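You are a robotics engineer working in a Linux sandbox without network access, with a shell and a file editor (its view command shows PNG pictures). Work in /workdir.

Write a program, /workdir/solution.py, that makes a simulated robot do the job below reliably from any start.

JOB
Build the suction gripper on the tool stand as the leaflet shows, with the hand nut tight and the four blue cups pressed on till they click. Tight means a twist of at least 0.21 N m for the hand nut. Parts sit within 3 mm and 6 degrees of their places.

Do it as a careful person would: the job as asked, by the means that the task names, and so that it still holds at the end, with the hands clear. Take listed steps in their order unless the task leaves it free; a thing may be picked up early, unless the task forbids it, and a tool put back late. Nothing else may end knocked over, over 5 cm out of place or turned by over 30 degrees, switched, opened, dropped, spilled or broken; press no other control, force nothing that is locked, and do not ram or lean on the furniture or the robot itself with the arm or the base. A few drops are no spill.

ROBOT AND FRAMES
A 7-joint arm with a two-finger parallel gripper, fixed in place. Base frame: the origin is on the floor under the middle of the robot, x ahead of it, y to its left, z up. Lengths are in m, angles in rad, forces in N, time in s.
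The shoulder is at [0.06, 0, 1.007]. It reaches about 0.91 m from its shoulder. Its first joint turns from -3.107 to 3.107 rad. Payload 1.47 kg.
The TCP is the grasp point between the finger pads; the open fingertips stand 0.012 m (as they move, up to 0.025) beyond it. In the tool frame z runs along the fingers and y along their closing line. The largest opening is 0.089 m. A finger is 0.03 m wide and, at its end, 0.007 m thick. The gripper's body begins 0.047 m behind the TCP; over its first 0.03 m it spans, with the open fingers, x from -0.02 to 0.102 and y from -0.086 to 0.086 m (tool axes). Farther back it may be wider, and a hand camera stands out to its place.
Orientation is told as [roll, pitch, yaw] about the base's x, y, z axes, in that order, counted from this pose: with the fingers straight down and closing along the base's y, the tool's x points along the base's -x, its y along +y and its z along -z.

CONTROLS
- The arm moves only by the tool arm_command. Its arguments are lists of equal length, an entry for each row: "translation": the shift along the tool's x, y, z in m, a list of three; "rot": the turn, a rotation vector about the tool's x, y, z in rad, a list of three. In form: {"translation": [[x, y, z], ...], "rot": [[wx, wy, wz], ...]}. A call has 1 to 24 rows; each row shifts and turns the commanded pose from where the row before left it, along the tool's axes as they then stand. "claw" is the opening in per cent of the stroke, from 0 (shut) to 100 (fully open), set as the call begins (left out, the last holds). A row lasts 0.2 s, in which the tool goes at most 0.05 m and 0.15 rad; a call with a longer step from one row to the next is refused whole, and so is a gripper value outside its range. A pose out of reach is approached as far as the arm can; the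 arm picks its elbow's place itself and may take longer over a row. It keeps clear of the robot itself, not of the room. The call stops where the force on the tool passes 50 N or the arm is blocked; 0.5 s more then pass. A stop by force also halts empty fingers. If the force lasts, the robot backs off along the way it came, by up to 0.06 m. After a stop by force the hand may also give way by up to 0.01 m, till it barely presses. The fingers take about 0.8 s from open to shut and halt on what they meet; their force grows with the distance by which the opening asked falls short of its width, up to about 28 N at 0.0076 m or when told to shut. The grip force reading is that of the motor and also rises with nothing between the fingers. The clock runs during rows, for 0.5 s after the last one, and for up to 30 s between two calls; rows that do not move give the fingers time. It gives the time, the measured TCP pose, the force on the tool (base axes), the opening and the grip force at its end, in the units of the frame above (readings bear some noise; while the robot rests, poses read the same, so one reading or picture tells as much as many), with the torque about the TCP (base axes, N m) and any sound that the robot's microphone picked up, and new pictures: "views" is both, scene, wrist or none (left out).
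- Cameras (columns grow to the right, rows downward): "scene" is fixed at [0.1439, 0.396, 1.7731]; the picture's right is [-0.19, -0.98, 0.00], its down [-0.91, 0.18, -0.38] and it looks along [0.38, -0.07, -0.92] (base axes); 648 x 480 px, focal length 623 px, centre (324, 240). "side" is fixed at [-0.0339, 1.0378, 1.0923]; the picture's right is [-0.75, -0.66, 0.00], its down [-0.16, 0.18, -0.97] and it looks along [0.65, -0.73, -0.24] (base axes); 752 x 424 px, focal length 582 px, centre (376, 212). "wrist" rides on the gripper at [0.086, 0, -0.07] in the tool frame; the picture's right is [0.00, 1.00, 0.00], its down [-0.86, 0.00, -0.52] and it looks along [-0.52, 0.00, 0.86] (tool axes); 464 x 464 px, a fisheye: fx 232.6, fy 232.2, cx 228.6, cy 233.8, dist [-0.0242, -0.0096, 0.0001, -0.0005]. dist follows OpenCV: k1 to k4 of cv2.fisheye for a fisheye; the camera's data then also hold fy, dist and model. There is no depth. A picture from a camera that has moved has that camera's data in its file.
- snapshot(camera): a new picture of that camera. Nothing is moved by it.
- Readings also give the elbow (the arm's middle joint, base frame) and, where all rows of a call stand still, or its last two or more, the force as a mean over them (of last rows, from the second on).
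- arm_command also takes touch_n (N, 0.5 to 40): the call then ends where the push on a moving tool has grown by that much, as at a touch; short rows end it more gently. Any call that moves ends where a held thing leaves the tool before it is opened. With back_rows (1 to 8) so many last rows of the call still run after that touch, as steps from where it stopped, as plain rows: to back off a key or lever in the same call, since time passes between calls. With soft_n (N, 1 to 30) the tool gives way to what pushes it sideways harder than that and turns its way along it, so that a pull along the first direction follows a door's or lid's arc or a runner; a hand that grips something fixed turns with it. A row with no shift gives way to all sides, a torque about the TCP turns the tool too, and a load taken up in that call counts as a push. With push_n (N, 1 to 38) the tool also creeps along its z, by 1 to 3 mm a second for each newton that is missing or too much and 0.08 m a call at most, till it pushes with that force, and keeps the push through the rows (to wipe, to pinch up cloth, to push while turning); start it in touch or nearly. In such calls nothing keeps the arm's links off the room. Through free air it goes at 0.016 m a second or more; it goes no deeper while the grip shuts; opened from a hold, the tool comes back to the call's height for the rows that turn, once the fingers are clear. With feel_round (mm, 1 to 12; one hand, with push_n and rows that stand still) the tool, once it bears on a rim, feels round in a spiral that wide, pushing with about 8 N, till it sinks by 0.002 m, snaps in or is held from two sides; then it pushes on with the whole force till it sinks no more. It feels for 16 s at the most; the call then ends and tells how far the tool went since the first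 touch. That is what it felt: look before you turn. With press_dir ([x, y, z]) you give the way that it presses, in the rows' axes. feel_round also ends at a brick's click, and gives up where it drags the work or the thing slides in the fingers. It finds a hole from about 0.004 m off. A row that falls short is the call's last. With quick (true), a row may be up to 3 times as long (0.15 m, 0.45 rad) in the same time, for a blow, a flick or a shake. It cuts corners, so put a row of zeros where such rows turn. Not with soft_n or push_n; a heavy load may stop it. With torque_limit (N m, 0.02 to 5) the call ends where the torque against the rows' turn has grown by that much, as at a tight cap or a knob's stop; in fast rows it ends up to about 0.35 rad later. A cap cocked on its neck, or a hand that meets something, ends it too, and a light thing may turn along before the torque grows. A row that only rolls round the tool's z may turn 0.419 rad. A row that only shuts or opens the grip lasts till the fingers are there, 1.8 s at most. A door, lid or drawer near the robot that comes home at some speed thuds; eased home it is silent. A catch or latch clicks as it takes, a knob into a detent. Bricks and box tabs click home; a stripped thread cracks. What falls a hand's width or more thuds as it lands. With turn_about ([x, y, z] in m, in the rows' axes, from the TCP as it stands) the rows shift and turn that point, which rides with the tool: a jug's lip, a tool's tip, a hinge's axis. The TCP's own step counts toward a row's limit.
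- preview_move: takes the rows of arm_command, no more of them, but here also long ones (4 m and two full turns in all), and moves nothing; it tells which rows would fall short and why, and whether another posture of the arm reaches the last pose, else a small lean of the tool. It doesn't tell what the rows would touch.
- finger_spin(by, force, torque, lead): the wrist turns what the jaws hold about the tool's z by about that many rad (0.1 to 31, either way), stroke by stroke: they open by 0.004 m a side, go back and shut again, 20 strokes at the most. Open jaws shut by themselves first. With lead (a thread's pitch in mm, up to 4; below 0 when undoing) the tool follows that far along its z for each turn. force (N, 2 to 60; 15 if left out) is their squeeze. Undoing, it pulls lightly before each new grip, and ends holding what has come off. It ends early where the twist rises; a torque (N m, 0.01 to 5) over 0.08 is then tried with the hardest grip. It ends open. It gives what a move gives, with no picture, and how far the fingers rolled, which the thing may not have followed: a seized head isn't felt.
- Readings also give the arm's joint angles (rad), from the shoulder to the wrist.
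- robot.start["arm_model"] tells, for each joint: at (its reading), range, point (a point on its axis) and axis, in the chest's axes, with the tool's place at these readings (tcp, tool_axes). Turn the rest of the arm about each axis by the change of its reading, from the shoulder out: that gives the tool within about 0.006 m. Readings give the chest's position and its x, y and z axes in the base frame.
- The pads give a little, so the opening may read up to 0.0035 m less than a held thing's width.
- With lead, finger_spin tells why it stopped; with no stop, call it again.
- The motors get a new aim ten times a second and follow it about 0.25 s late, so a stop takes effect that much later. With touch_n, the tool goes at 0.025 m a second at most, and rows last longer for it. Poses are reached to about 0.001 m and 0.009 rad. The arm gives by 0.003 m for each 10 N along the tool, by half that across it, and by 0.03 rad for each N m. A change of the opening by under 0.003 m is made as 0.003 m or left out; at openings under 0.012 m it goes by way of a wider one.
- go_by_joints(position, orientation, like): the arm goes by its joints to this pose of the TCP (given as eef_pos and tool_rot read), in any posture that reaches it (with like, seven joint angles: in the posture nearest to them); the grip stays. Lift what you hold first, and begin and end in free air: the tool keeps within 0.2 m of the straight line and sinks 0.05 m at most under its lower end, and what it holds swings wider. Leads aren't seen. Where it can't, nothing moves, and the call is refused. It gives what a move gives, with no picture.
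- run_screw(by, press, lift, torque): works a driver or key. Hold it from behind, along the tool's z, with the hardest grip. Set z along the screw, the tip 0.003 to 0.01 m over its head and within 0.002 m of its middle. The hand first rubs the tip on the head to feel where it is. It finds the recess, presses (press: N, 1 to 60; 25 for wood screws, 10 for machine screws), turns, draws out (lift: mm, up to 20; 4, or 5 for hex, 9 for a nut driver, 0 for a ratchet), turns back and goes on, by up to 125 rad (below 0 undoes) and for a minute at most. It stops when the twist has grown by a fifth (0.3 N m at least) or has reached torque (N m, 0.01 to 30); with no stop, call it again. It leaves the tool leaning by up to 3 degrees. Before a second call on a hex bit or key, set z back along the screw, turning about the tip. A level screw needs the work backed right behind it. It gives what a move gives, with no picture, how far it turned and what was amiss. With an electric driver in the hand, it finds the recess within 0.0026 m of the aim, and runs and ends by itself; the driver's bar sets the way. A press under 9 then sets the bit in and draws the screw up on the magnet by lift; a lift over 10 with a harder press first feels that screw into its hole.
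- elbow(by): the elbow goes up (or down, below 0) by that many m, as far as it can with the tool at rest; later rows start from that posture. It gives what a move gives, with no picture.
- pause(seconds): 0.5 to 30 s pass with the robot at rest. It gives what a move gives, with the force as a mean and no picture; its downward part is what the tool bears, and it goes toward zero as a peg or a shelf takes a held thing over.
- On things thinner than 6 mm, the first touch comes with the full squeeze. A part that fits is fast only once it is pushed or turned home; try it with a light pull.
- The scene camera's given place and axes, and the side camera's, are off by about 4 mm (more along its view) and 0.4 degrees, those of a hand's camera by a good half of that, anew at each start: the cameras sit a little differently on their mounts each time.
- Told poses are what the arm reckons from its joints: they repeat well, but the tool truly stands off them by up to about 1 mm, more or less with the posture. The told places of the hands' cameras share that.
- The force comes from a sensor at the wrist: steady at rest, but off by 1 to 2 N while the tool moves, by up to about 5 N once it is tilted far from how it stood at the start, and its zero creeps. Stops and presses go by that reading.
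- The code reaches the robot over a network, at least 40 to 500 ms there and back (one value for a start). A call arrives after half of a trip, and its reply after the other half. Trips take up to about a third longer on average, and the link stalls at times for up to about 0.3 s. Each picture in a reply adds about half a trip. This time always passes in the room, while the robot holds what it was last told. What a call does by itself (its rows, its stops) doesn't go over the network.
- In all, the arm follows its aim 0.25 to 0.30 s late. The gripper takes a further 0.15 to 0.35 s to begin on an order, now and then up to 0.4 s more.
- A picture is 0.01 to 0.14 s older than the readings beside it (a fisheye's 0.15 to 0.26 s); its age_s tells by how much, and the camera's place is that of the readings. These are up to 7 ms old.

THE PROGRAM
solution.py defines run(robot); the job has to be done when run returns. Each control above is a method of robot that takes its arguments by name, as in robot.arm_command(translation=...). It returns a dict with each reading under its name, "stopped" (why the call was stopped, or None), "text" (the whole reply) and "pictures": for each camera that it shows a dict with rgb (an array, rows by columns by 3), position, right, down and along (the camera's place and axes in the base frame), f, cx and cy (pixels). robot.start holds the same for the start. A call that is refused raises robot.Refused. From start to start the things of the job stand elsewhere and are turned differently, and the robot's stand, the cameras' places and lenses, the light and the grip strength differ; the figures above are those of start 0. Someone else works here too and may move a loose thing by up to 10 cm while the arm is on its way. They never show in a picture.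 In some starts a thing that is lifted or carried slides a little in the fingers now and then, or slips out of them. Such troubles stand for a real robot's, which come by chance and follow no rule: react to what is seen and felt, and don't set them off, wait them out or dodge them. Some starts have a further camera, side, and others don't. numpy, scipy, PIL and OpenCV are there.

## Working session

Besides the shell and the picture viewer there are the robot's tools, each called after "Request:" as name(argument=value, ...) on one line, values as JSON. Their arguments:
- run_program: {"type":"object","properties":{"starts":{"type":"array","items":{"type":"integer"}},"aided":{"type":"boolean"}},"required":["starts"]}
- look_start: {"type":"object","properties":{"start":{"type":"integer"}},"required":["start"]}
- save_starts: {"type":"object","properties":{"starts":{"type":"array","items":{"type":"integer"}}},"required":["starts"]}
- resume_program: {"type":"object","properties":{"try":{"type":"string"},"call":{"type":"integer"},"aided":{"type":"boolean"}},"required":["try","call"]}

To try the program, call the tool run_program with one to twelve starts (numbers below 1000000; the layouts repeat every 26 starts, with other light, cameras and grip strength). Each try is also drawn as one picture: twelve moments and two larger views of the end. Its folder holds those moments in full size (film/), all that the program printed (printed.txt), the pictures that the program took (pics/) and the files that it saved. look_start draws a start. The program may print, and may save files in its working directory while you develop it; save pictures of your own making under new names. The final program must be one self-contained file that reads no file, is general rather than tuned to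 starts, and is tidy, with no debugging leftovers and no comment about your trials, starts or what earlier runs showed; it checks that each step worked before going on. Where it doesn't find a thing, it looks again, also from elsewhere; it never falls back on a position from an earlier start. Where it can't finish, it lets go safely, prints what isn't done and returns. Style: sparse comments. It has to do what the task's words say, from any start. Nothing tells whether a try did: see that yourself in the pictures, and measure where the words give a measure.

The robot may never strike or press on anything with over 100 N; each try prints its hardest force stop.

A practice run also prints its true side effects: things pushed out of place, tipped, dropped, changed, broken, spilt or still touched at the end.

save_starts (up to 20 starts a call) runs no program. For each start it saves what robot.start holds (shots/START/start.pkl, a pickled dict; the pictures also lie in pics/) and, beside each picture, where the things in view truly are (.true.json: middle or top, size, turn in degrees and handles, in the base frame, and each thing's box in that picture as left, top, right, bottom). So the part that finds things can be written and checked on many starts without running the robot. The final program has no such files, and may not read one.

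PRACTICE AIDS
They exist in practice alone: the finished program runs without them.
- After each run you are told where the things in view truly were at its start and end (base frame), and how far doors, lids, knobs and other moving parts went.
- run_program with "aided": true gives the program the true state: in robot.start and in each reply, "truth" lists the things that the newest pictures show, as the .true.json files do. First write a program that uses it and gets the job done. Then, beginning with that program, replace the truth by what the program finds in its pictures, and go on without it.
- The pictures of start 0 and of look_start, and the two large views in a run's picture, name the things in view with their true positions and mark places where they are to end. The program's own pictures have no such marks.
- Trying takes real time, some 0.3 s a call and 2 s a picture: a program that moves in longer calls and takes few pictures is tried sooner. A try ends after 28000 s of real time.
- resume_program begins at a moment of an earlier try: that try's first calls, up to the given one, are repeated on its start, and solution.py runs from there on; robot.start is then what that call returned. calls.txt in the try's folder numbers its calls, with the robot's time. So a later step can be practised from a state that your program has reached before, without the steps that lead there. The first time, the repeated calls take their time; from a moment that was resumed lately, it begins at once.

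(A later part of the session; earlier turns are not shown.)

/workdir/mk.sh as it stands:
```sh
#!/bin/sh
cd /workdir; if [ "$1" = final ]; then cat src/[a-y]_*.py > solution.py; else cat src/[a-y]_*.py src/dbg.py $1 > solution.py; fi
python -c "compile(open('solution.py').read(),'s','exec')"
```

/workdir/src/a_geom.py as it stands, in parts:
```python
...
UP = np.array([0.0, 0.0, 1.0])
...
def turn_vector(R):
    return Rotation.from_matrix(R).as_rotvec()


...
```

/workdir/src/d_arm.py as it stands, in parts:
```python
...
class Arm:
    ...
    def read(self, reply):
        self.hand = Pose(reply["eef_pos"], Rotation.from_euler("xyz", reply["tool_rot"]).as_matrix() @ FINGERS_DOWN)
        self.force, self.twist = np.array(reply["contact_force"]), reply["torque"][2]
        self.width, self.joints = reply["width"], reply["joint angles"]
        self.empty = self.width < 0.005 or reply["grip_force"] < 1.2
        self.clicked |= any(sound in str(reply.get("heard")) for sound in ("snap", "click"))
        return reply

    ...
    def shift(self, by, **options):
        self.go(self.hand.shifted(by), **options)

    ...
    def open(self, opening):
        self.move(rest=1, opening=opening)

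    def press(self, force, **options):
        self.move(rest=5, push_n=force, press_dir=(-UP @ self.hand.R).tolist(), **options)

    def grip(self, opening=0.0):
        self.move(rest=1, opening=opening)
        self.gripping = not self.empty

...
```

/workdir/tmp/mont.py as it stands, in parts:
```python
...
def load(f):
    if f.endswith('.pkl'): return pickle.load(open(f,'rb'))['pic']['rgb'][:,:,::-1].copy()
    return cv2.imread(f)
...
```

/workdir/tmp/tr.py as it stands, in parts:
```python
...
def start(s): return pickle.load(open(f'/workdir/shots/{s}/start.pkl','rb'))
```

```bash
cd /workdir && cat > tmp/x_push.py <<'E'

def run(robot):
    arm=Arm(robot); arm.gripping=True; p0=arm.hand.p.copy(); R0=arm.hand.R
    def show(label,o=None):
        print(label,((arm.hand.p-p0)*1e3).round(1),arm.force,'rot',np.degrees(turn_vector(arm.hand.R@R0.T)).round(1),'SNAP' if arm.clicked else '')
    show('start')
    for f in (20,2):
        arm.press(f,soft_n=1.5); show(f'soft {f}')
    arm.open(0.042); show('open')
    arm.shift(UP*.04,step=.015); show('up')
    print(arm.joints)
    o=arm.read(robot.elbow(by=0.3)); print(o['joint angles'],o['stopped'],o['elbow']); show('elbow')
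E
./mk.sh tmp/x_push.py; grep -h -A3 'push_n=20 p.*snap' runs/028_start288/log.txt | cut -c1-150 | head -12
```

```text
  +329 arm n5 push_n=20 p[640.5 251.8 120.7] F[-9.0, -3.6, 19.3] T0.03 w29.3 g27 j0.0 {'heard': 'snap'} 
  .330 arm n1 claw=47.4 p[640.2 251.7 120.7] F[0.5, 0.5, 0.1] T0.01 w42.5 g0 j0.0  
  .331 arm n3  p[639.5 252.2 145.7] F[0.1, 0.3, 0.1] T0.01 w42.5 g0 j0.0  
[331] inspect cup [640.8 252.2  92.8] y-156.3 a[-0.9 -0.3] t=785.9
--
  +361 arm n5 push_n=20 p[588.2 300.4 122.1] F[-5.3, -3.4, 19.7] T0.0 w29.3 g27 j0.2 {'heard': 'snap'} 
  .362 arm n1 claw=47.4 p[587.5 300.2 122.2] F[0.0, 0.5, 0.1] T0.0 w42.5 g0 j0.2  
  .363 arm n3  p[586.6 299.9 148. ] F[0.1, 0.5, 0.1] T0.0 w42.5 g0 j0.2  
[363] inspect cup [591.4 302.1  90.8] y-150.6 a[-1.  -0.4] t=839.4
--
  +396 arm n5 push_n=20 p[639.5 350.5 120.5] F[-5.2, -4.0, 18.0] T0.01 w28.8 g26 j0.1 {'heard': 'snap'} 
  .397 arm n1 claw=47.4 p[639.4 350.6 120.1] F[0.2, 0.3, 0.2] T0.01 w42.5 g0 j0.1  
```

Request:
resume_program(try="028_start278", call=402, aided=true)

```text
start 278: the program ran to its end; ended at 837 s after 5 calls; force stops 0; side effects: none; picture: runs/030_start278/film.png
truly, at the start (base frame, m): cross manifold middle [0.408, 0.526, 0.75], turned -132.0 degrees; cross retainer middle [0.69, 0.47, 0.758], turned -90.0 degrees; brass stem middle [0.714, -0.003, 0.769], turned 147.0 degrees; brass stem middle [0.42, 0.223, 0.769], turned 95.0 degrees; brass stem middle [0.681, 0.293, 0.769], turned -159.0 degrees; brass stem middle [0.714, 0.105, 0.769], turned 82.0 degrees; suction cup middle [0.429, 0.357, 0.754], turned -178.0 degrees; suction cup middle [0.543, 0.157, 0.759], turned -178.0 degrees; suction cup middle [0.476, 0.304, 0.754], turned -130.0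 degrees; suction cup middle [0.672, -0.094, 0.754], turned 18.0 degrees; hand nut middle [0.608, 0.077, 0.754], turned 60.0 degrees
truly, at the end (base frame, m): cross manifold middle [0.59, 0.3, 0.785], turned 179.0 degrees; cross retainer middle [0.591, 0.301, 0.801], turned -92.0 degrees; brass stem middle [0.59, 0.25, 0.809], turned 173.0 degrees; brass stem middle [0.592, 0.35, 0.809], turned 102.0 degrees; brass stem middle [0.641, 0.299, 0.809], turned -136.0 degrees; brass stem middle [0.541, 0.302, 0.809], turned 104.0 degrees; suction cup middle [0.541, 0.302, 0.845], turned 171.0 degrees; suction cup middle [0.592, 0.35, 0.845], turned -162.0 degrees; suction cup middle [0.641, 0.299, 0.845], turned -140.0 degrees; suction cup middle [0.59, 0.25, 0.845], turned 53.0 degrees; hand nut middle [0.59, 0.3, 0.813], turned 59.0 degrees; leaflet middle [0.889, 0.197, 0.873], turned -84.0 degrees
start [0. 0. 0.] [-0.7 -0.1  1.1] rot [0. 0. 0.] 
soft 20 [ 1.7  1.3 -1.5] [-1.5 -1.4 18. ] rot [ 0.4 -0.8 -0.1] 
soft 2 [-0.7 -0.3 -1.7] [2.1 1.4 2.6] rot [ 0.1 -0.2 -0. ] 
open [-1.7 -0.7 -3.1] [0.  0.  0.5] rot [ 0.1 -0.2 -0. ] 
up [-1.3 -1.4 37.1] [-0.1  0.2 -0.1] rot [ 0.1 -0.2 -0. ] 
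[-0.349, 0.71, 1.045, 1.614, -0.654, 1.204, 0.4]
[0.143, 0.471, 0.361, 1.639, -0.187, 1.068, 0.119] None [0.233, 0.043, 1.2459]
elbow [-0.9 -1.5 36.6] [-0.2  0.2  0.2] rot [ 0.1  0.  -0.1]
```

```bash
cd /workdir && python3 - <<'E'
import pickle,glob
for f in sorted(glob.glob('/workdir/runs/028_start291/v4[2-5]*.pkl')):
    l=pickle.load(open(f,'rb'))['last']; print(f[-8:],l['eef_pos'],l['tool_rot'],l['joint angles'],l['elbow'])
st=pickle.load(open('/workdir/shots/0/start.pkl','rb')); print([(j['range']) for j in st['arm_model']['joints']] if 'joints' in st['arm_model'] else st['arm_model'])
E
cat > tmp/x_push.py <<'E'

def run(robot):
    arm=Arm(robot); arm.gripping=True; p0=arm.hand.p.copy(); R0=arm.hand.R
    def show(label,o=None):
        print(label,((arm.hand.p-p0)*1e3).round(1),arm.force,'rot',np.degrees(turn_vector(arm.hand.R@R0.T)).round(1),'SNAP' if arm.clicked else '')
    for f in (20,1):
        arm.press(f,soft_n=1.5); show(f'soft {f}')
    arm.shift(UP*.005,step=.002); show('pull')
    arm.press(5,soft_n=1.5); show('5')
    arm.open(0.036); show('open'); arm.grip(); show('grip')
    for f in (5,8,11,14,17,20,23):
        arm.press(f,soft_n=1.5); show(f'soft {f}')
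        if arm.clicked: break
    arm.press(1,soft_n=1.5); show('1')
    for _ in range(9):
        arm.shift(UP*0.002,step=0.002); show('up')
E
./mk.sh tmp/x_push.py
```

```text
v422.pkl [0.6976, 0.0721, 0.769] [0.0, 0.899, 3.051] [0.574, 0.841, -0.426, 2.108, 0.143, -0.588, 0.356] [0.282, 0.118, 1.166]
v424.pkl [0.6977, 0.072, 0.7689] [0.002, 0.899, 3.051] [0.574, 0.843, -0.426, 2.108, 0.143, -0.588, 0.356] [0.282, 0.118, 1.166]
v429.pkl [0.5904, -0.0634, 0.8] [-0.004, -0.565, 3.021] [-0.054, 0.918, -0.11, 1.152, 0.077, 1.642, -0.044] [0.3239, -0.02, 1.1428]
v440.pkl [0.5056, 0.032, 0.8579] [0.003, 0.487, 3.026] [0.035, -0.066, -0.042, 2.658, -0.702, 0.086, 0.794] [0.0931, -0.0011, 1.3031]
v442.pkl [0.4863, -0.1361, 0.8577] [-0.002, 0.484, 3.017] [0.552, -0.108, -0.857, 2.693, 0.239, 0.045, -0.435] [0.0828, -0.0331, 1.3018]
v444.pkl [0.5667, -0.0607, 0.838] [0.0, 0.897, 3.039] [2.142, -0.611, -2.128, 2.628, 0.438, -0.86, -0.695] [0.201, -0.136, 1.231]
v449.pkl [0.5661, -0.0604, 0.7684] [0.0, 0.897, 3.039] [2.265, -0.892, -2.311, 2.548, 0.295, -1.042, -0.738] [0.2501, -0.1669, 1.1638]
v451.pkl [0.5661, -0.0604, 0.7685] [0.001, 0.897, 3.039] [2.265, -0.892, -2.309, 2.548, 0.297, -1.042, -0.738] [0.2501, -0.1669, 1.1638]
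{'at': [1.33937, -0.33598, -0.00576, 2.1937, 0.00052, 1.28526, -1.81095], 'range': [[-3.05433, 3.05433], [-2.02458, 2.05949], [-3.05433, 3.05433], [-0.05236, 3.15905], [-3.05433, 3.05433], [-1.65806, 3.10669], [-3.05433, 3.05433]], 'point': [[0.06, 0.0, 0.0], [0.06, 0.0, 0.0], [0.0378, -0.094, 0.2766], [0.0495, -0.0458, 0.2939], [0.1317, 0.2948, 0.2713], [0.1317, 0.2948, 0.2713], [0.1493, 0.3686, 0.1742]], 'axis': [[0.0, 0.0, 1.0], [-0.9733, 0.2294, 0.0], [-0.0756, -0.3209, 0.9441], [-0.9721, 0.2346, 0.0019], [0.2245, 0.9325, -0.2831], [-0.9721, 0.2347, 0.0024], [-0.0026, -0.0008, -1.0]], 'slides': [False, False, False, False, False, False, False], 'tcp': [0.1489, 0.3685, 0.0244], 'tool_axes': [[-1.0, -0.0031, 0.0026], [-0.0031, 1.0, -0.0008], [-0.0026, -0.0008, -1.0]]}
```

Request:
resume_program(try="028_start278", call=402, aided=true)

```text
start 278: the program ran to its end; ended at 859 s after 21 calls; force stops 0; side effects: grip cup is still touched; picture: runs/031_start278/film.png
truly, at the start (base frame, m): cross manifold middle [0.408, 0.526, 0.75], turned -132.0 degrees; cross retainer middle [0.69, 0.47, 0.758], turned -90.0 degrees; brass stem middle [0.714, -0.003, 0.769], turned 147.0 degrees; brass stem middle [0.42, 0.223, 0.769], turned 95.0 degrees; brass stem middle [0.681, 0.293, 0.769], turned -159.0 degrees; brass stem middle [0.714, 0.105, 0.769], turned 82.0 degrees; suction cup middle [0.429, 0.357, 0.754], turned -178.0 degrees; suction cup middle [0.543, 0.157, 0.759], turned -178.0 degrees; suction cup middle [0.476, 0.304, 0.754], turned -130.0 degrees; suction cup middle [0.672, -0.094, 0.754], turned 18.0 degrees; hand nut middle [0.608, 0.077, 0.754], turned 60.0 degrees
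truly, at the end (base frame, m): cross manifold middle [0.59, 0.3, 0.785], turned 179.0 degrees; cross retainer middle [0.591, 0.301, 0.801], turned -92.0 degrees; brass stem middle [0.59, 0.25, 0.809], turned 173.0 degrees; brass stem middle [0.592, 0.35, 0.809], turned 102.0 degrees; brass stem middle [0.641, 0.299, 0.809], turned -136.0 degrees; brass stem middle [0.541, 0.302, 0.809], turned 104.0 degrees; suction cup middle [0.541, 0.302, 0.845], turned 171.0 degrees; suction cup middle [0.592, 0.35, 0.845], turned -162.0 degrees; suction cup middle [0.641, 0.299, 0.845], turned -140.0 degrees; suction cup middle [0.589, 0.249, 0.861], turned 54.0 degrees; hand nut middle [0.59, 0.3, 0.813], turned 59.0 degrees; leaflet middle [0.889, 0.197, 0.873], turned -84.0 degrees
soft 20 [ 1.7  1.3 -1.5] [-1.5 -1.4 18. ] rot [ 0.4 -0.8 -0.1] 
soft 1 [-0.7 -0.3 -1.7] [0.6 1.1 0.9] rot [-0.   0.1 -0. ] 
pull [-0.5 -0.4  2.9] [0.1 0.1 0.1] rot [-0.   0.1 -0. ] 
5 [-0.2  0.  -0.6] [-0.7 -0.2  5.2] rot [ 0.2 -0.2 -0.1] 
open [-0.3  0.  -0.5] [-0.1  0.5  0.4] rot [ 0.2 -0.2 -0.1] 
grip [-0.3  0.  -0.4] [-0.2  0.   0.4] rot [ 0.2 -0.2 -0.1] 
soft 5 [-0.1  0.1 -0.5] [-1.6 -1.3  5.5] rot [ 0.2 -0.2 -0.1] 
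soft 8 [-0.2  0.  -0.6] [-0.2 -0.6  7.8] rot [ 0.2 -0.5  0. ] 
soft 11 [-0.1  0.  -0.6] [-0.3 -0.3 10.7] rot [ 0.4 -0.6  0. ] 
soft 14 [-0.2  0.  -0.7] [ 0.   0.2 13.5] rot [ 0.5 -0.8  0. ] 
soft 17 [-0.2 -0.4 -1.6] [-0.9 -1.  15.1] rot [ 0.5 -0.8  0. ] SNAP
1 [-0.2 -0.4 -1.6] [-0.2  0.4  3.5] rot [ 0.3 -0.4 -0.1] SNAP
up [-0.2 -0.5 -1.6] [1.4 2.3 0.3] rot [ 0.2 -0.3 -0.1] SNAP
up [-0.3 -0.5 -1.6] [ 3.3  3.8 -1.4] rot [ 0.2 -0.2 -0. ] SNAP
up [-0.3 -0.5 -1.6] [ 4.9  4.7 -4.7] rot [ 0.2 -0.1 -0. ] SNAP
up [-0.4 -0.6 -1.6] [ 6.2  6.1 -8.4] rot [ 0.2 -0.1 -0. ] SNAP
up [-0.4 -0.6 -1.5] [  7.8   7.2 -11.4] rot [ 0.1 -0.  -0.1] SNAP
up [-0.5 -0.7 -1.5] [  9.4   8.6 -14.8] rot [ 0.1  0.1 -0.1] SNAP
up [-1.1 -1.5 10.4] [-0.1  0.5  0.1] rot [ 0.1 -0.1 -0.1] SNAP
up [-1.3 -1.5 12.6] [0.  0.5 0.2] rot [ 0.2 -0.2 -0.1] SNAP
up [-1.1 -1.5 14.8] [-0.1  0.3  0.3] rot [ 0.2 -0.2 -0.1] SNAP
```

```bash
cd /workdir && ls && wc -l src/*.py && cat mk.sh && cat src/d_arm.py
```

```text
a.png
lg.sh
mk.sh
mkr.sh
mkx.sh
old
ov.sh
pics
runs
shots
solution.py
src
start0
tmp
   80 src/a_geom.py
  227 src/b_shapes.py
  402 src/c_vision.py
  156 src/d_arm.py
   87 src/dbg.py
  197 src/e_plan.py
  244 src/f_bench.py
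  398 src/g_job.py
 1791 total
#!/bin/sh
cd /workdir; if [ "$1" = final ]; then cat src/[a-y]_*.py > solution.py; else cat src/[a-y]_*.py src/dbg.py $1 > solution.py; fi
python -c "compile(open('solution.py').read(),'s','exec')"

# ---------------------------------------------------------------- the arm

SHOULDER = np.array([0.06, 0.0, 1.007])
FINGERS_DOWN = np.diag([-1.0, 1.0, -1.0])
STROKE = 0.0887
LENS, LENS_PITCH = np.array([0.0855, 0.0, -0.0705]), 0.542


class Hitch(Exception):
    """A step went wrong in a way that a new attempt may mend."""


def bearing(p):
    return np.arctan2(p[1] - SHOULDER[1], p[0] - SHOULDER[0])


def reach(p):
    return length((p - SHOULDER)[:2])


def attitude(heading, tilt):
    """Tool axes with the camera on the side of heading and the fingers leaning that way by tilt."""
    x = flat(heading) * np.cos(tilt) + UP * np.sin(tilt)
    z = flat(heading) * np.sin(tilt) - UP * np.cos(tilt)
    return np.column_stack([x, np.cross(z, x), z])


def heading_of(hand):
    return np.arctan2(hand.R[1, 1], hand.R[0, 1]) + QUARTER


def swivel(hand):
    """How far the hand is turned from heading away from the robot."""
    return wrap(heading_of(hand) - bearing(hand.p))


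def slack(hand):
    """How far the arm is from being stretched, or folded up, at this pose."""
    to_wrist = hand.p - 0.247 * hand.axis - SHOULDER
    along = to_wrist @ hand.axis
    return min(0.6487 - np.hypot(along, length(to_wrist - along * hand.axis) - 0.076), length(to_wrist[:2]) - 0.17)


def between(a, b, share):
    """The pose that share of the way from a to b, turning the way that keeps the wrist within its range."""
    p = a.p + (b.p - a.p) * share
    first, last = [yawed(-heading_of(hand)) @ hand.R for hand in (a, b)]
    heading = bearing(p) + swivel(a) + (swivel(b) - swivel(a)) * share
    return Pose(p, yawed(heading) @ turn(turn_vector(last @ first.T) * share) @ first)


def eyeing(target, distance, heading, tilt):
    """The hand's pose that puts the target on the camera's axis."""
    R = attitude(heading, tilt)
    return Pose(target - R @ (LENS + distance * np.array([-np.sin(LENS_PITCH), 0, np.cos(LENS_PITCH)])), R)


class Arm:
    def __init__(self, robot):
        self.robot = robot
        self.trim, self.tone = np.zeros(8), None
        self.gripping = self.clicked = False
        self.read(robot.start)

    def read(self, reply):
        self.hand = Pose(reply["eef_pos"], Rotation.from_euler("xyz", reply["tool_rot"]).as_matrix() @ FINGERS_DOWN)
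        self.force, self.twist = np.array(reply["contact_force"]), reply["torque"][2]
        self.width, self.joints = reply["width"], reply["joint angles"]
        self.empty = self.width < 0.005 or reply["grip_force"] < 1.2
        self.clicked |= any(sound in str(reply.get("heard")) for sound in ("snap", "click"))
        return reply

    def rows(self, goals, step, swing):
        shifts, turns, at = [], [], self.hand
        for goal in goals:
            spin = turn_vector(at.R.T @ goal.R)
            count = max(1, int(np.ceil(max(length(goal.p - at.p) / step, length(spin) / swing))))
            for i in range(count):
                shifts.append(((goal.p - at.p) / count @ at.R @ turn(spin * i / count)).tolist())
                turns.append((spin / count).tolist())
            at = goal
        return shifts, turns

    def move(self, *goals, step=0.035, swing=0.13, rest=0, opening=None, **options):
        """Goes through the poses. Returns False if the robot ended the move early."""
        shifts, turns = self.rows(goals, step, swing)
        shifts, turns = shifts + [[0, 0, 0]] * rest, turns + [[0, 0, 0]] * rest
        if opening is not None:
            options["claw"] = float(np.clip(100 * opening / STROKE, 0, 100))
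            self.gripping = False
        for i in range(0, len(shifts), 24):
            stopped = self.read(self.robot.arm_command(translation=shifts[i:i + 24], rot=turns[i:i + 24],
                                                       **options))["stopped"]
            if self.gripping and (stopped or self.empty):
                self.read(self.robot.pause(seconds=0.6))
            if self.gripping and (self.empty or "left the tool" in str(stopped)):
                self.gripping = False
                raise Hitch("the part left the fingers")
            if stopped:
                return False
        return True

    def go(self, *goals, **options):
        if not self.move(*goals, **options):
            raise Hitch("the arm was stopped on its way")

    def shift(self, by, **options):
        self.go(self.hand.shifted(by), **options)

    def settle(self, goal, point=np.zeros(3)):
        """Takes out what is left of the way to the goal, best at that point of the tool. The arm goes in whole mm."""
        free = self.force
        for _ in range(4):
            spin = turn_vector(goal.R @ self.hand.R.T)
            spin *= np.abs(spin).max() > 0.007
            turned = Pose(self.hand.p, turn(spin) @ self.hand.R)
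            miss = goal(point) - turned(point)
            if np.abs(miss).max() < 0.6 * MM and not spin.any():
                return
            self.go(turned.shifted(np.round(miss, 3)), step=0.01, swing=0.05, rest=1)
            if length(self.force) > length(free) + 6:
                raise Hitch("something is in the way")
        if length(goal(point) - self.hand(point)) > 0.003:
            raise Hitch("the arm doesn't get there")

    def lower(self, depth, step, touch):
        """Goes straight down till it has gone that far or meets that force. Returns whether it met anything."""
        free, bottom = self.force[2], self.hand.p[2] - depth
        for _ in range(int(np.ceil(depth / (22 * step)))):
            down = self.hand.shifted(-UP * min(22 * step, self.hand.p[2] - bottom))
            if not self.move(down, step=step, touch_n=touch) or self.force[2] - free > touch:
                return True
        return False

    def open(self, opening):
        self.move(rest=1, opening=opening)

    def press(self, force, **options):
        self.move(rest=5, push_n=force, press_dir=(-UP @ self.hand.R).tolist(), **options)

    def grip(self, opening=0.0):
        self.move(rest=1, opening=opening)
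        self.gripping = not self.empty

    def by_joints(self, goal):
        angles = Rotation.from_matrix(goal.R @ FINGERS_DOWN).as_euler("xyz")
        like = [float(bearing(goal.p)), 0.2, 0.0, 1.8, 0.0, 0.8, 0.0]
        self.read(self.robot.go_by_joints(position=goal.p.tolist(), orientation=angles.tolist(), like=like))

    def look(self):
        view = View(self.robot.snapshot(camera="wrist")["pictures"]["wrist"], self.hand, self.width, self.trim,
                    self.tone)
        self.tone = view.tone if self.tone is None else self.tone
        return view
```

```bash
cd /workdir && cat src/g_job.py
```

```text
# ---------------------------------------------------------------- the job

# Over the table: what each part has to get past on its way down, and the lowest height at which it can catch.
WAY_IN = {MANIFOLD: (0.077, 0.050), STEM: (0.055, 0.052), RETAINER: (0.099, 0.073), NUT: (0.077, 0.075),
          CUP: (0.099, 0.0955)}
FEELERS = np.array([(0, 0), (0, 0), (1, 0), (0, 1), (-1, 0), (0, -1), (1, 1), (-1, 1), (-1, -1), (1, -1), (2, 0),
                    (0, 2), (-2, 0), (0, -2)]) * MM
CUP_PUSH = 20
THREAD_PITCH = 1.5
KNOB_HOLD = 0.006 + tip_reach(GRIPS[NUT][0])  # the TCP over the nut's foot, with the fingertips clear of the retainer
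TIGHT_TWISTS = (0.34, 0.32, 0.3, 0.28)  # for each new grip, all well over the 0.21 N m asked
MOST_HITCHES = 12


def swivelled(*angles):
    """The headings that are turned by these angles from pointing away from the robot."""
    return lambda place, held: bearing(place) + np.array(angles)


def facing(yaw):
    """The headings at which a held cross comes to lie along that yaw."""
    def headings(place, held):
        return yaw - Pose(R=attitude(0, pitch_in_hand(held)) @ held.R).yaw + QUARTER * np.arange(4)
    return headings


class Job(Bench):
    def __init__(self, robot):
        super().__init__(robot)
        self.tight = False
        self.last_seen = None
        self.lost, self.shunned = {}, []

    # -------- taking and putting

    def check_hold(self):
        """Allows for any slide of the part in the fingers. Returns the picture that tells."""
        view, held = self.arm.look(), self.load.pose
        seen = fit_held(view, self.load.shape, self.last_seen or held, self.solids())
        if seen:
            now = seen * self.last_seen.inv() * held if self.last_seen else held
            if not self.last_seen or length(now.p - held.p) > 0.0012 or length(now.axis - held.axis) > 0.035:
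                self.load.pose, self.last_seen = now, seen
        return view

    def sight(self, part):
        """Puts the part's place right by a picture from close by."""
        view = self.arm.look()
        if self.review([view]):
            raise Hitch("a part has been moved")
        pose, share = fit([view], *part, [2, 2, 0.01, 0.01, 0.01, 2], others=self.solids(but=part))
        if share > 0.25:
            part.pose = pose

    def grasp(self, plan):
        arm, part = self.arm, plan.part
        shape, grasp = part.shape, part.pose.inv() * plan.grasp
        rise = max(0.03, TABLE + 0.072 - fingertips(plan.grasp, plan.opening))
        self.shunned.append(plan.grasp)
        self.travel(plan.grasp.shifted(UP * rise), plan.opening)
        self.sight(part)
        arm.settle((part.pose * grasp).shifted(UP * rise))
        if arm.lower(rise - 0.002, 0.008, 6):
            raise Hitch(f"the hand met something on its way to the {shape.name}")
        arm.settle(part.pose * grasp)
        self.sight(part)
        held = arm.hand.inv() * part.pose
        arm.grip(SOFT_HOLD * (shape is CUP))
        self.loose.remove(part)
        if not (arm.gripping and 0.6 * min(plan.width, GRIPS[shape][0]) < arm.width < 1.12 * plan.width):
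            raise Hitch(f"the fingers did not close on the {shape.name}")
        self.shunned.pop()
        self.load, self.last_seen = Thing(shape, in_jaws(shape, held) if plan.proper else held), None
        if plan.proper:
            self.check_hold()

    def take(self, plan):
        self.grasp(plan)
        self.arm.shift(UP * 0.015, step=0.005)
        self.arm.shift(UP * 0.02, step=0.02)

    def let_go(self, into):
        """Opens the fingers and draws the hand up. The part joins that list."""
        shape, held = self.load
        part = Thing(shape, self.arm.hand * held)
        self.load = None
        into.append(part)
        self.arm.open(max(opening_for(shape), self.arm.width + 0.01))
        self.arm.shift(UP * 0.04, step=0.015)
        return part

    def set_down(self, plan):
        arm = self.arm
        self.travel(placing(*self.load, plan.place + UP * 0.03, plan.heading, plan.lean))
        if plan.proper:
            self.check_hold()
        goal = placing(*self.load, plan.place, plan.heading, plan.lean)
        bottom = goal.p[2] + max(TABLE + 0.001 - fingertips(goal, arm.width), -0.003)
        arm.settle(Pose([*goal.p[:2], max(arm.hand.p[2], bottom + 0.02)], goal.R))
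        arm.lower(arm.hand.p[2] - bottom - 0.01, 0.003, 4)
        arm.lower(arm.hand.p[2] - bottom, 0.001, 2.5)
        self.let_go(self.loose)

    # -------- clearing the way

    def blocker(self, plan):
        """The loose part that is most in the way of the plan."""
        obstacles = Obstacles([part for part in self.loose if part is not plan.part])
        shape, held = plan.part.shape, plan.grasp.inv() * plan.part.pose
        hands = plan.grasp, placing(shape, held, plan.place, plan.heading, plan.lean)
        gaps = np.min([obstacles.gaps(hand_shape(plan.opening), hand) for hand in hands], axis=0)
        return obstacles.things[gaps.argmin()]

    def plan_aside(self, part, things):
        """A plan to stand the part on a free spot or, failing that, to lay it there ready to be stood up."""
        obstacles, spots, floor = Obstacles(things, self.shunned), self.free_spots(part), self.floor(part.middle)
        tilts = TILTS if isinstance(part.shape, Round) and part.pose.lean < 0.7 else ALL_TILTS
        plan = plan_move(part, floor, obstacles, spots, swivelled(*SWIVELS), tilts)
        if not plan and part.pose.lean >= 0.7:
            lean = min(part.pose.lean, 1.68)
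            plan = (plan_move(part, floor, obstacles, spots, swivelled(0), tilts, lean)
                    or plan_move(part, floor, obstacles, spots, swivelled(-1.8, 1.8), TILTS, -lean))
        return plan or plan_fetch(part, floor, obstacles, spots)

    def move_aside(self, part, depth=0):
        plan = self.plan_aside(part, self.things(but=part))
        if plan:
            self.take(plan)
            self.set_down(plan)
            return
        plan = self.plan_aside(part, self.fixtures + self.built)
        if not plan or depth > 2:
            raise Hitch(f"there is no way to take the {part.shape.name}")
        other = self.blocker(plan)
        if self.examine(other):
            self.move_aside(other, depth + 1)

    def crowding(self):
        """A loose part that would be hit, or be hard to take, once those before it are built."""
        earlier = []
        for shape in ORDER:
            alike = [Thing(shape, place) for place in self.vacancies(shape)]
            for i, part in enumerate(self.queue(shape)):
                if shape is MANIFOLD or length((part.middle - self.stand.middle)[:2]) > 0.14:
                    continue
                things = self.fixtures + self.built + earlier
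                coming = Obstacles(earlier + alike * (i > 0))
                plan = self.plan_mount(part, things + alike * (i > 0), things)
                if not plan or plan.cost > 5 or (coming.gaps(*part, np.arange(0, 0.1, 0.015)) < 0.008).any():
                    return part
            earlier += alike
        return None

    # -------- building

    def queue(self, shape):
        return sorted(of_shape(self.loose, shape), key=lambda part: length(part.middle - self.stand.middle))

    def plan_mount(self, part, things, later=None):
        shape, places = part.shape, self.vacancies(part.shape)
        if part.pose.lean > 0.01:
            return None
        headings = facing(places[0].yaw) if isinstance(shape, Cross) else swivelled(*SWIVELS)
        tilts = {NUT: TILTS[:1], STEM: TILTS, CUP: TILTS}.get(shape, ALL_TILTS)
        return plan_move(part, self.floor(part.middle), Obstacles(things, self.shunned), [place.p for place in places],
                         headings, tilts, later=Obstacles(later or things))

    def on_its_place(self, part):
        """Whether a part that counts as loose is in fact on its seat or, being the nut, on its thread."""
        play = 0.011 if part.shape is NUT else 0.003
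        return part.pose.lean < 0.1 and any(
            length((part.pose.p - place.p)[:2]) < 0.003 and abs(part.pose.p[2] - place.p[2]) < play
            and (isinstance(part.shape, Round) or abs(wrap(part.pose.yaw - place.yaw, QUARTER)) < 0.1)
            for place in self.vacancies(part.shape))

    def finish(self, part):
        """Makes sure of a part that is found on its place."""
        part.pose = Pose(part.pose.p, yawed(part.pose.yaw))
        plan = self.plan_mount(part, self.things(but=part))
        if part.shape not in (NUT, CUP) or not plan:
            self.loose.remove(part)
            self.built.append(part)
            return
        self.grasp(plan)
        if part.shape is CUP:
            self.arm.grip()
            self.arm.press(CUP_PUSH)
        self.inspect(self.screw_down(plan) if part.shape is NUT else self.let_go(self.built))

    def advance(self, shape):
        """Does the next thing that it takes to mount a part of this shape."""
        crowding = self.crowding()
        part = crowding or self.queue(shape)[0]
        if not self.examine(part):
            return
        if part.shape is shape and self.on_its_place(part):
            self.finish(part)
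            return
        plan = None if crowding else self.plan_mount(part, self.things(but=part))
        if plan:
            self.take(plan)
            self.mount(plan)
            return
        plan = None if crowding else self.plan_mount(part, self.fixtures + self.built)
        if plan:
            part = self.blocker(plan)
            if not self.examine(part):
                return
        self.move_aside(part)

    def line_up(self, plan, height):
        """Brings the held part over its place, its foot at that height. Returns the hand's pose with it home."""
        arm, shape = self.arm, self.load.shape
        rise = UP * (TABLE + height - plan.place[2])
        arm.settle(placing(*self.load, plan.place + rise, plan.heading), self.load.pose.p)
        view = self.check_hold()
        group = Group([self.stand] + self.built)
        drift, share = fit([view], group, Pose(), [1.5, 1.5, 0.01, 0.01, 0.01, 0.01], reach=3,
                           others=[(shape, arm.hand * self.load.pose)])
        goal = placing(*self.load, plan.place + drift.p * (share > 0.25), plan.heading)
        arm.settle(goal.shifted(rise), self.load.pose.p)
        return goal

    def foot_height(self):
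        return (self.arm.hand * self.load.pose).p[2]

    def slide_home(self, plan):
        """Lowers the part onto its seat, feeling round about wherever it catches."""
        arm, (top, catch) = self.arm, WAY_IN[self.load.shape]
        goal = self.line_up(plan, top + 0.01)
        if self.load.shape is MANIFOLD and not arm.lower(top - catch + 0.004, 0.003, 3):
            goal = self.line_up(plan, catch + 0.006)
        for offset in FEELERS:
            arm.settle(Pose([*(goal.p[:2] + offset), arm.hand.p[2]], goal.R), self.load.pose.p)
            arm.lower(self.foot_height() - plan.place[2] + 0.001, 0.0015, 3)
            if self.foot_height() > plan.place[2] + 0.002:
                self.check_hold()
            if self.foot_height() < TABLE + catch - 0.002:
                if self.foot_height() > plan.place[2] + 0.002:
                    arm.lower(self.foot_height() - plan.place[2], 0.001, 7)
                return
            arm.shift(UP * 0.003, step=0.003)
        raise Hitch(f"the {self.load.shape.name} does not go on")

    def square_up(self):
        """Turns the held retainer, and with it the manifold on its boss, back in line with the stand."""
        askew = wrap(self.places(RETAINER)[0].yaw - self.stand.pose.yaw, QUARTER)
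        if abs(askew) > 0.04:
            self.arm.move(self.arm.hand.turned(yawed(-askew), self.stand.pose.p), swing=0.015, touch_n=6)

    def feel_on(self, plan, push):
        """Sets the part on the tip of its pin and feels round till it sinks on. A cup has to click."""
        arm, shape = self.arm, self.load.shape
        top, catch = WAY_IN[shape]
        for _ in range(3):
            self.line_up(plan, top + 0.012)
            arm.grip()
            arm.clicked = False
            arm.lower(0.02, 0.0015, 3)
            arm.press(5)
            if shape is NUT or self.foot_height() > TABLE + catch:
                arm.press(push, feel_round=4)
            if shape is CUP and not arm.clicked and self.foot_height() < TABLE + catch:
                arm.press(push)
            if arm.clicked if shape is CUP else self.foot_height() < TABLE + catch:
                return
            arm.shift(UP * (TABLE + top + 0.012 - self.foot_height()), step=0.004)
        arm.grip(SOFT_HOLD * (shape is CUP))
        raise Hitch(f"the {shape.name} does not go on")

    def screw_down(self, plan):
        """Spins the nut down the stud. Returns it, as a built part."""
        arm, foot = self.arm, (self.arm.hand * self.load.pose).p
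        nut, rolled = Thing(NUT, Pose(plan.place)), 0.0
        self.load, arm.gripping = None, False
        for _ in range(8):
            reply = arm.read(arm.robot.finger_spin(by=9.0, force=15, torque=0.3, lead=THREAD_PITCH))
            if arm.width < 0.005:
                raise Hitch("the nut came off the stud")
            rolled += abs(reply.get("fingers rolled", 0))
            height = max(foot[2] - rolled * THREAD_PITCH * MM / (2 * np.pi), plan.place[2])
            self.turn_to(Pose([*foot[:2], height + KNOB_HOLD], attitude(plan.heading, 0)))
            if reply["stopped"]:
                break
        self.built.append(nut)
        arm.shift(UP * 0.045, step=0.015)
        return nut

    def turn_to(self, goal):
        arm = self.arm
        arm.go(*(between(arm.hand, goal, share) for share in np.linspace(0.1, 1, 10)), rest=1)
        arm.settle(goal)

    def tighten(self):
        """Twists the seated nut with the hardest grip till the wrist feels it tight."""
        arm, nut = self.arm, of_shape(self.built, NUT)[0]
        centre = self.places(NUT)[0].p + UP * KNOB_HOLD
        goal = Pose(centre, attitude(bearing(centre) + 0.6, 0))
        self.travel(goal.shifted(UP * 0.04), opening_for(NUT) + 0.004)
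        pose, share = fit([arm.look()], *nut, [1.5, 1.5, 0.01, 0.01, 0.01, 0.01], others=self.solids(but=nut))
        goal.p[:2] = (pose if share > 0.25 else nut.pose).p[:2]
        arm.settle(goal.shifted(UP * 0.04))
        if arm.lower(0.04, 0.005, 5):
            raise Hitch("the hand met something on its way to the nut")
        for enough in TIGHT_TWISTS:
            arm.settle(goal)
            zero, twists = arm.twist, []
            arm.grip()
            while arm.gripping and len(twists) < 14 and not self.tight:
                arm.move(arm.hand.turned(yawed(-0.08), arm.hand.p), swing=0.04)
                twists.append(arm.twist - zero)
                self.tight = len(twists) > 2 and np.mean(twists[-3:]) > enough
            arm.open(opening_for(NUT) + 0.004)
            if self.tight:
                break
            self.turn_to(goal)
        arm.shift(UP * 0.045, step=0.015)
        if not self.tight:
            raise Hitch("the nut does not get tight")

    def mount(self, plan):
        shape = self.load.shape
        self.travel(placing(*self.load, [*plan.place[:2], TABLE + WAY_IN[shape][0] + 0.02], plan.heading))
        if shape in (NUT, CUP):
            self.feel_on(plan, 8 if shape is NUT else CUP_PUSH)
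        else:
            self.slide_home(plan)
        if shape is RETAINER:
            self.square_up()
        self.inspect(self.screw_down(plan) if shape is NUT else self.let_go(self.built))

    def recover(self):
        """Gets the hand up and empty after a hitch."""
        arm = self.arm
        if not arm.gripping:
            self.load = None
        if not self.load:
            arm.open(max(arm.width + 0.008 * arm.gripping, LOOK_OPENING))
        rise = TABLE + (0.14 if self.load else 0.125) - fingertips(arm.hand, arm.width)
        if rise > 0:
            arm.move(arm.hand.shifted(UP * min(rise, 0.08)), step=0.01)
        if self.stand:
            self.unwind()
        if self.load:
            part = Thing(self.load.shape, arm.hand * self.load.pose)
            place = self.free_spots(part)[0]
            lean = 0.0 if abs(pitch_in_hand(self.load.pose)) < 0.65 else QUARTER
            self.set_down(Plan(0, part, arm.hand, place, bearing(place), lean))
        if self.stand:
            self.inspect()

    def step(self):
        """Does the next thing. Returns False once all is done."""
        due = next((shape for shape in ORDER if self.vacancies(shape)), None) if self.stand else None
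        if self.stand and due:
            self.unwind()
        if not self.stand:
            self.get_bearings()
        elif due in (CUP, None) and not self.tight:
            self.tighten()
        elif due is None:
            return False
        else:
            if self.missing() != self.lost or not of_shape(self.loose, due):
                self.search()
                self.lost = self.missing()
            if not of_shape(self.loose, due):
                raise Hitch(f"no {due.name} is to be found")
            self.advance(due)
        return True

    def undone(self):
        left = [f"{count - len(of_shape(self.built, shape))} x {shape.name}" for shape, count in ORDER.items()
                if len(of_shape(self.built, shape)) < count]
        return left + ["tightening the nut"] * (not self.tight)


def run(robot):
    job = Job(robot)
    hitches, pending = 0, False
    for _ in range(70):
        try:
            if pending:
                job.recover()
            pending = False
            if not job.step():
                break
        except (Hitch, robot.Refused) as hitch:
            print(f"Hitch: {hitch}")
            hitches, pending = hitches + 1, True
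            if hitches > MOST_HITCHES:
                break
    try:
        job.rest()
    except (Hitch, robot.Refused):
        pass
    print("Not done: " + ", ".join(job.undone()) if job.undone() else "The gripper is built.")
```

```bash
cd /workdir && cat src/f_bench.py
```

```text
# ---------------------------------------------------------------- knowing the bench

ORDER = {MANIFOLD: 1, STEM: 4, RETAINER: 1, NUT: 1, CUP: 4}
LOOK_OPENING = 0.03
OVERVIEW = [(0.61, 0.8), (0.61, 0.27), (0.61, -0.27), (0.61, -0.8), (0.42, -0.55), (0.42, 0.1), (0.42, 0.75)]


def on_table(distance, angle):
    return SHOULDER * [1, 1, 0] + flat(angle) * distance + UP * TABLE


def of_shape(things, shape):
    return [thing for thing in things if thing.shape is shape]


class Bench:
    """Keeps track of where everything is, and gets the hand about."""

    def __init__(self, robot):
        self.arm = Arm(robot)
        self.fixtures, self.built, self.loose = [], [], []
        self.stand = self.load = None
        self.overviews = []

    def things(self, but=None):
        return [thing for thing in self.fixtures + self.built + self.loose if thing is not but]

    def solids(self, but=None):
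        return [thing for thing in self.things(but) if thing.shape is not LEAFLET]

    def floor(self, p):
        for _, tray in of_shape(self.fixtures, TRAY):
            x, y, _ = tray.local(p)
            if abs(x) < 0.087 and abs(y) < 0.104:
                return TABLE + (0.019 if x > 0.051 else 0.005)
        return TABLE

    def in_the_open(self, p):
        behind = [pose.local(p) for _, pose in of_shape(self.fixtures, LEAFLET)]
        return (0.15 < reach(p) < 0.95 and abs(bearing(p)) < 1.25
                and not any(x > 0.005 and abs(y) < 0.225 for x, y, _ in behind))

    def travel(self, goal, opening=None):
        arm = self.arm
        path = Obstacles(self.things()).route(arm.hand, goal, max(arm.width, opening or 0), self.load)
        arm.go(*path, step=0.016 if self.load else 0.035, rest=1, opening=opening)
        if length(arm.hand.p - goal.p) > 0.015 or length(turn_vector(arm.hand.R.T @ goal.R)) > 0.1:
            raise Hitch("the arm doesn't get there")

    def rest(self):
        self.travel(self.vantage(on_table(0.58, np.clip(bearing(self.arm.hand.p), -0.6, 0.6)), 0.38))

    def unwind(self):
        """Brings the elbow back over the arm if it has wandered aside."""
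        if abs(self.arm.joints[2]) > 0.5:
            try:
                self.rest()
            except Hitch:
                if self.arm.hand.p[2] < TABLE + 0.2:
                    raise
            self.arm.by_joints(self.arm.hand)

    def vantage(self, point, height, side=0.0):
        """A free pose from which the camera, at that height and that far to the left, sees the point."""
        out = bearing(point)
        tilt = np.clip((reach(point) - 0.3) * 2.2, 0, LENS_PITCH)
        lens = point * [1, 1, 0] + UP * (TABLE + height) + flat(out + QUARTER) * side
        lens += flat(out) * (lens[2] - point[2]) * np.tan(LENS_PITCH - tilt - 0.24)
        obstacles = Obstacles(self.things())
        for _ in range(12):
            hand = eyeing(lens, 0, out, tilt)
            if slack(hand) > 0.01 and (obstacles.gaps(hand_shape(LOOK_OPENING), hand) > 0.015).all():
                break
            lens += UP * 0.01 + flat(out) * 0.02 * np.sign(0.5 - reach(lens))
        return hand

    def look_from(self, hand):
        self.travel(hand, LOOK_OPENING)
        return self.arm.look()

    def stereo(self, point, height):
        hands = [self.vantage(point, height, side) for side in (-0.085, 0.085)]
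        return [self.look_from(hand) for hand in sorted(hands, key=lambda hand: length(hand.p - self.arm.hand.p))]

    def overview(self, turned=0.0):
        return [self.look_from(self.vantage(on_table(distance, angle + turned), 0.38)) for distance, angle in OVERVIEW]

    def get_bearings(self):
        """Finds the fixtures and the parts, and trims the camera on the stand."""
        arm, views = self.arm, []
        arm.by_joints(self.vantage(on_table(*OVERVIEW[0]), 0.38))
        for turned in (0.0, 0.25, -0.25):
            views += self.overview(turned)
            leaflet = find_leaflet(views)
            self.fixtures = [Thing(LEAFLET, leaflet)] if leaflet else []
            stands = spot(views, STAND, self.fixtures, self.floor, self.in_the_open)
            if stands and leaflet:
                break
        if not stands:
            raise Hitch("the tool stand is not to be seen")
        self.stand = Thing(STAND, stands[0][1])
        self.fixtures.append(self.stand)
        top, out = self.stand.pose.p + UP * 0.04, bearing(self.stand.pose.p)
        close = [self.look_from(eyeing(top, 0.22, out + swing, tilt))
                 for swing, tilt in ((1.3, 0), (0, LENS_PITCH), (-1.3, 0))]
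        arm.trim, self.stand.pose = calibrate(close, self.stand.pose)
        for view in views + close:
            view.retrim(arm.trim)
        self.overviews = views
        for _, pose in spot(views, TRAY, self.fixtures, self.floor, self.in_the_open, least=0.55):
            self.fixtures += [Thing(TRAY, pose), Thing(TRAY_FITTINGS, pose)]
        self.recognise(views + close)

    def missing(self):
        present = self.built + self.loose + ([self.load] if self.load else [])
        counts = {shape: count - len(of_shape(present, shape)) for shape, count in ORDER.items()}
        return {shape: count for shape, count in counts.items() if count > 0}

    def recognise(self, views, heights=(0.0,), wanted=None):
        """Adds those of the missing parts that the pictures show."""
        for shape in (RETAINER, MANIFOLD, STEM, CUP, NUT):
            if shape in self.missing():
                levels = (*heights, POST_TOP) if shape is RETAINER else heights
                for _, pose in spot(views, shape, self.things(), self.floor, wanted or self.in_the_open,
                                    self.missing()[shape], levels):
                    self.loose.append(Thing(shape, pose))
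                    if shape is RETAINER and abs(pose.p[2] - TABLE - POST_TOP) < MM and not of_shape(self.fixtures, POST):
                        self.fixtures.append(Thing(POST, pose.shifted(-UP * POST_TOP)))

    def search(self):
        """Looks all over the table, and on the stand, till every part is found."""
        for turned in (0.0, 0.25, -0.25):
            if not self.missing():
                return
            views = self.overview(turned)
            self.review(views)
            if self.missing():
                views = self.stereo(self.stand.middle, 0.28)
                for level in (0.0, 0.025, 0.05, 0.075, 0.1):
                    self.recognise(views, level + np.arange(0, 0.025, 0.005) * (level > 0),
                                   lambda p: length((p - self.stand.middle)[:2]) < 0.1)

    def review(self, views):
        """Forgets the loose parts that have left their places and seeks them anew. Returns whether any had."""
        gone = [part for part in self.loose if has_left(views, part, self.things(but=part))]
        self.loose = [part for part in self.loose if part not in gone]
        if len(views) > 1:
            self.recognise(views)
        return bool(gone)

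    def measure(self, part, views, levels, hints=()):
        """Fits the part's pose. Returns whether it stands squarely on one of the levels; None if it doesn't show."""
        shape, others, guesses = part.shape, self.solids(but=part), [part.pose, *hints]

        def best_fit(starts, spread, reach):
            fits = [fit(views, shape, start, spread, reach=reach, others=others) for start in starts]
            return max(fits, key=lambda result: result[1], default=(None, 0))

        def squared(guess):
            foot = guess(shape.middle) - shape.middle
            level = min(levels, key=lambda height: abs(height - guess.p[2]))
            return Pose([*foot[:2], level], turn_between(guess.axis, UP) @ guess.R)

        if part.pose.lean > 0.2:
            guesses += [pose for _, pose in spot(views, shape, self.things(but=part), self.floor,
                                                 lambda p: length((p - part.middle)[:2]) < 0.03)]
        pose, share = best_fit(guesses, [4, 4, 3, 6, 6, 6], 6)
        if share < 0.25:
            return None
        amiss = max(pose.lean / 0.07, abs(pose.p[2] - squared(pose).p[2]) / 0.0025)
        starts = [squared(guess) for guess in [pose] + guesses * int(amiss > 1) if guess.lean < 0.5]
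        square, met = best_fit(starts, [2, 2, 0.01, 0.01, 0.01, 3], 2 if amiss < 1 else 4)
        stands = amiss < 1 or met > share - 0.1 * (amiss < 2.2)
        part.pose = square if stands else pose
        return bool(stands)

    def examine(self, part):
        """Takes a close look at the part and its neighbours. Returns whether it was where it was thought to be."""
        views = self.stereo(part.middle, 0.22 if part.middle[2] < TABLE + 0.04 else 0.28)
        self.review(views)
        for near in list(self.loose):
            if length(near.middle - part.middle) < 0.07 + near.shape.radius + part.shape.radius:
                levels = [self.floor(near.middle), TABLE + POST_TOP, self.places(near.shape)[0].p[2]]
                if self.measure(near, views, levels) is None and near is part:
                    self.loose.remove(part)
                    self.recognise(views)
        return part in self.loose

    def free_spots(self, part):
        """A few bare places on the table, the roomiest and nearest first."""
        polar = lattice(np.arange(0.4, 0.57, 0.04), np.arange(-0.9, 0.91, 0.06))
        spots = np.array([on_table(*place) for place in polar])
        taken = np.vstack([thing.cloud for thing in self.things(but=part)])[:, :2]
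        room = np.array([length(taken - place[:2]).min() for place in spots]) - part.shape.radius
        merit = (np.minimum(room, 0.08) - 0.1 * length(spots - part.middle) - 0.15 * np.abs(polar[:, 0] - 0.48)
                 - 0.1 * (length(spots - self.stand.pose.p) < 0.17))
        for radius, worth in ((0.04, 0.1), (0.12, 0.04)):
            around = spots[:, None] + radius * np.array([flat(a) for a in np.arange(0, 6.2, 0.4)])
            bare = np.max([view.sample(view.pixels(around), view.colours["bare"]) for view in self.overviews], 0)
            merit -= worth * (bare.mean(1) < 0.8)
        return [spots[i] for i in np.argsort(-merit)[:6] if room[i] > 0.025]

    def places(self, shape):
        """The poses in which parts of this shape belong."""
        stand = self.stand.pose
        manifold = next((pose for _, pose in of_shape(self.built, MANIFOLD)), stand.shifted(UP * SEAT))
        stems = [manifold * Pose(flat(k * QUARTER) * HOLE_CIRCLE + UP * (MANIFOLD.height - SPIGOT)) for k in range(4)]
        if shape is CUP and len(of_shape(self.built, STEM)) == 4:
            stems = [pose for _, pose in of_shape(self.built, STEM)]
        return {MANIFOLD: [stand.shifted(UP * SEAT)], STEM: stems,
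                RETAINER: [manifold.shifted(UP * (MANIFOLD.height + COLLAR))],
                NUT: [stand.shifted(UP * (SEAT + MANIFOLD.height + COLLAR + RETAINER.height))],
                CUP: [stem.shifted(UP * (STEM.height - SOCKET)) for stem in stems]}[shape]

    def vacancies(self, shape):
        return [place for place in self.places(shape)
                if all(length(place.p - pose.p) > 0.02 for _, pose in of_shape(self.built, shape))]

    def follow(self, views, things, spread):
        """Moves the things, as one, to where the pictures show them."""
        others = [other for other in self.solids() if other not in things]
        move, share = fit(views, Group(things), Pose(), spread, reach=3, others=others)
        for thing in things if share > 0.3 else []:
            thing.pose = move * thing.pose

    def inspect(self, newest=None):
        """Measures what is built. A part that is not in its place counts as loose again."""
        views = self.stereo(self.stand.middle, 0.28)
        older = [part for part in self.built if part is not newest]
        self.follow(views, [self.stand] + older, [1, 1, 0.01, 0.01, 0.01, 0.01])
        if older:
            self.follow(views, older, [0.2, 0.2, 0.01, 0.01, 0.01, 2])
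            for part in of_shape(older, older[-1].shape):
                if has_left(views, part, self.things(but=part)):
                    self.built.remove(part)
        if newest:
            place = min(self.places(newest.shape), key=lambda pose: length(pose.p - newest.pose.p))
            square = self.measure(newest, views, [place.p[2]], [place])
            if not square or length(newest.pose.p - place.p) > 0.003:
                self.built.remove(newest)
                self.loose += [newest] * (square is not None)
        self.review(views)
```

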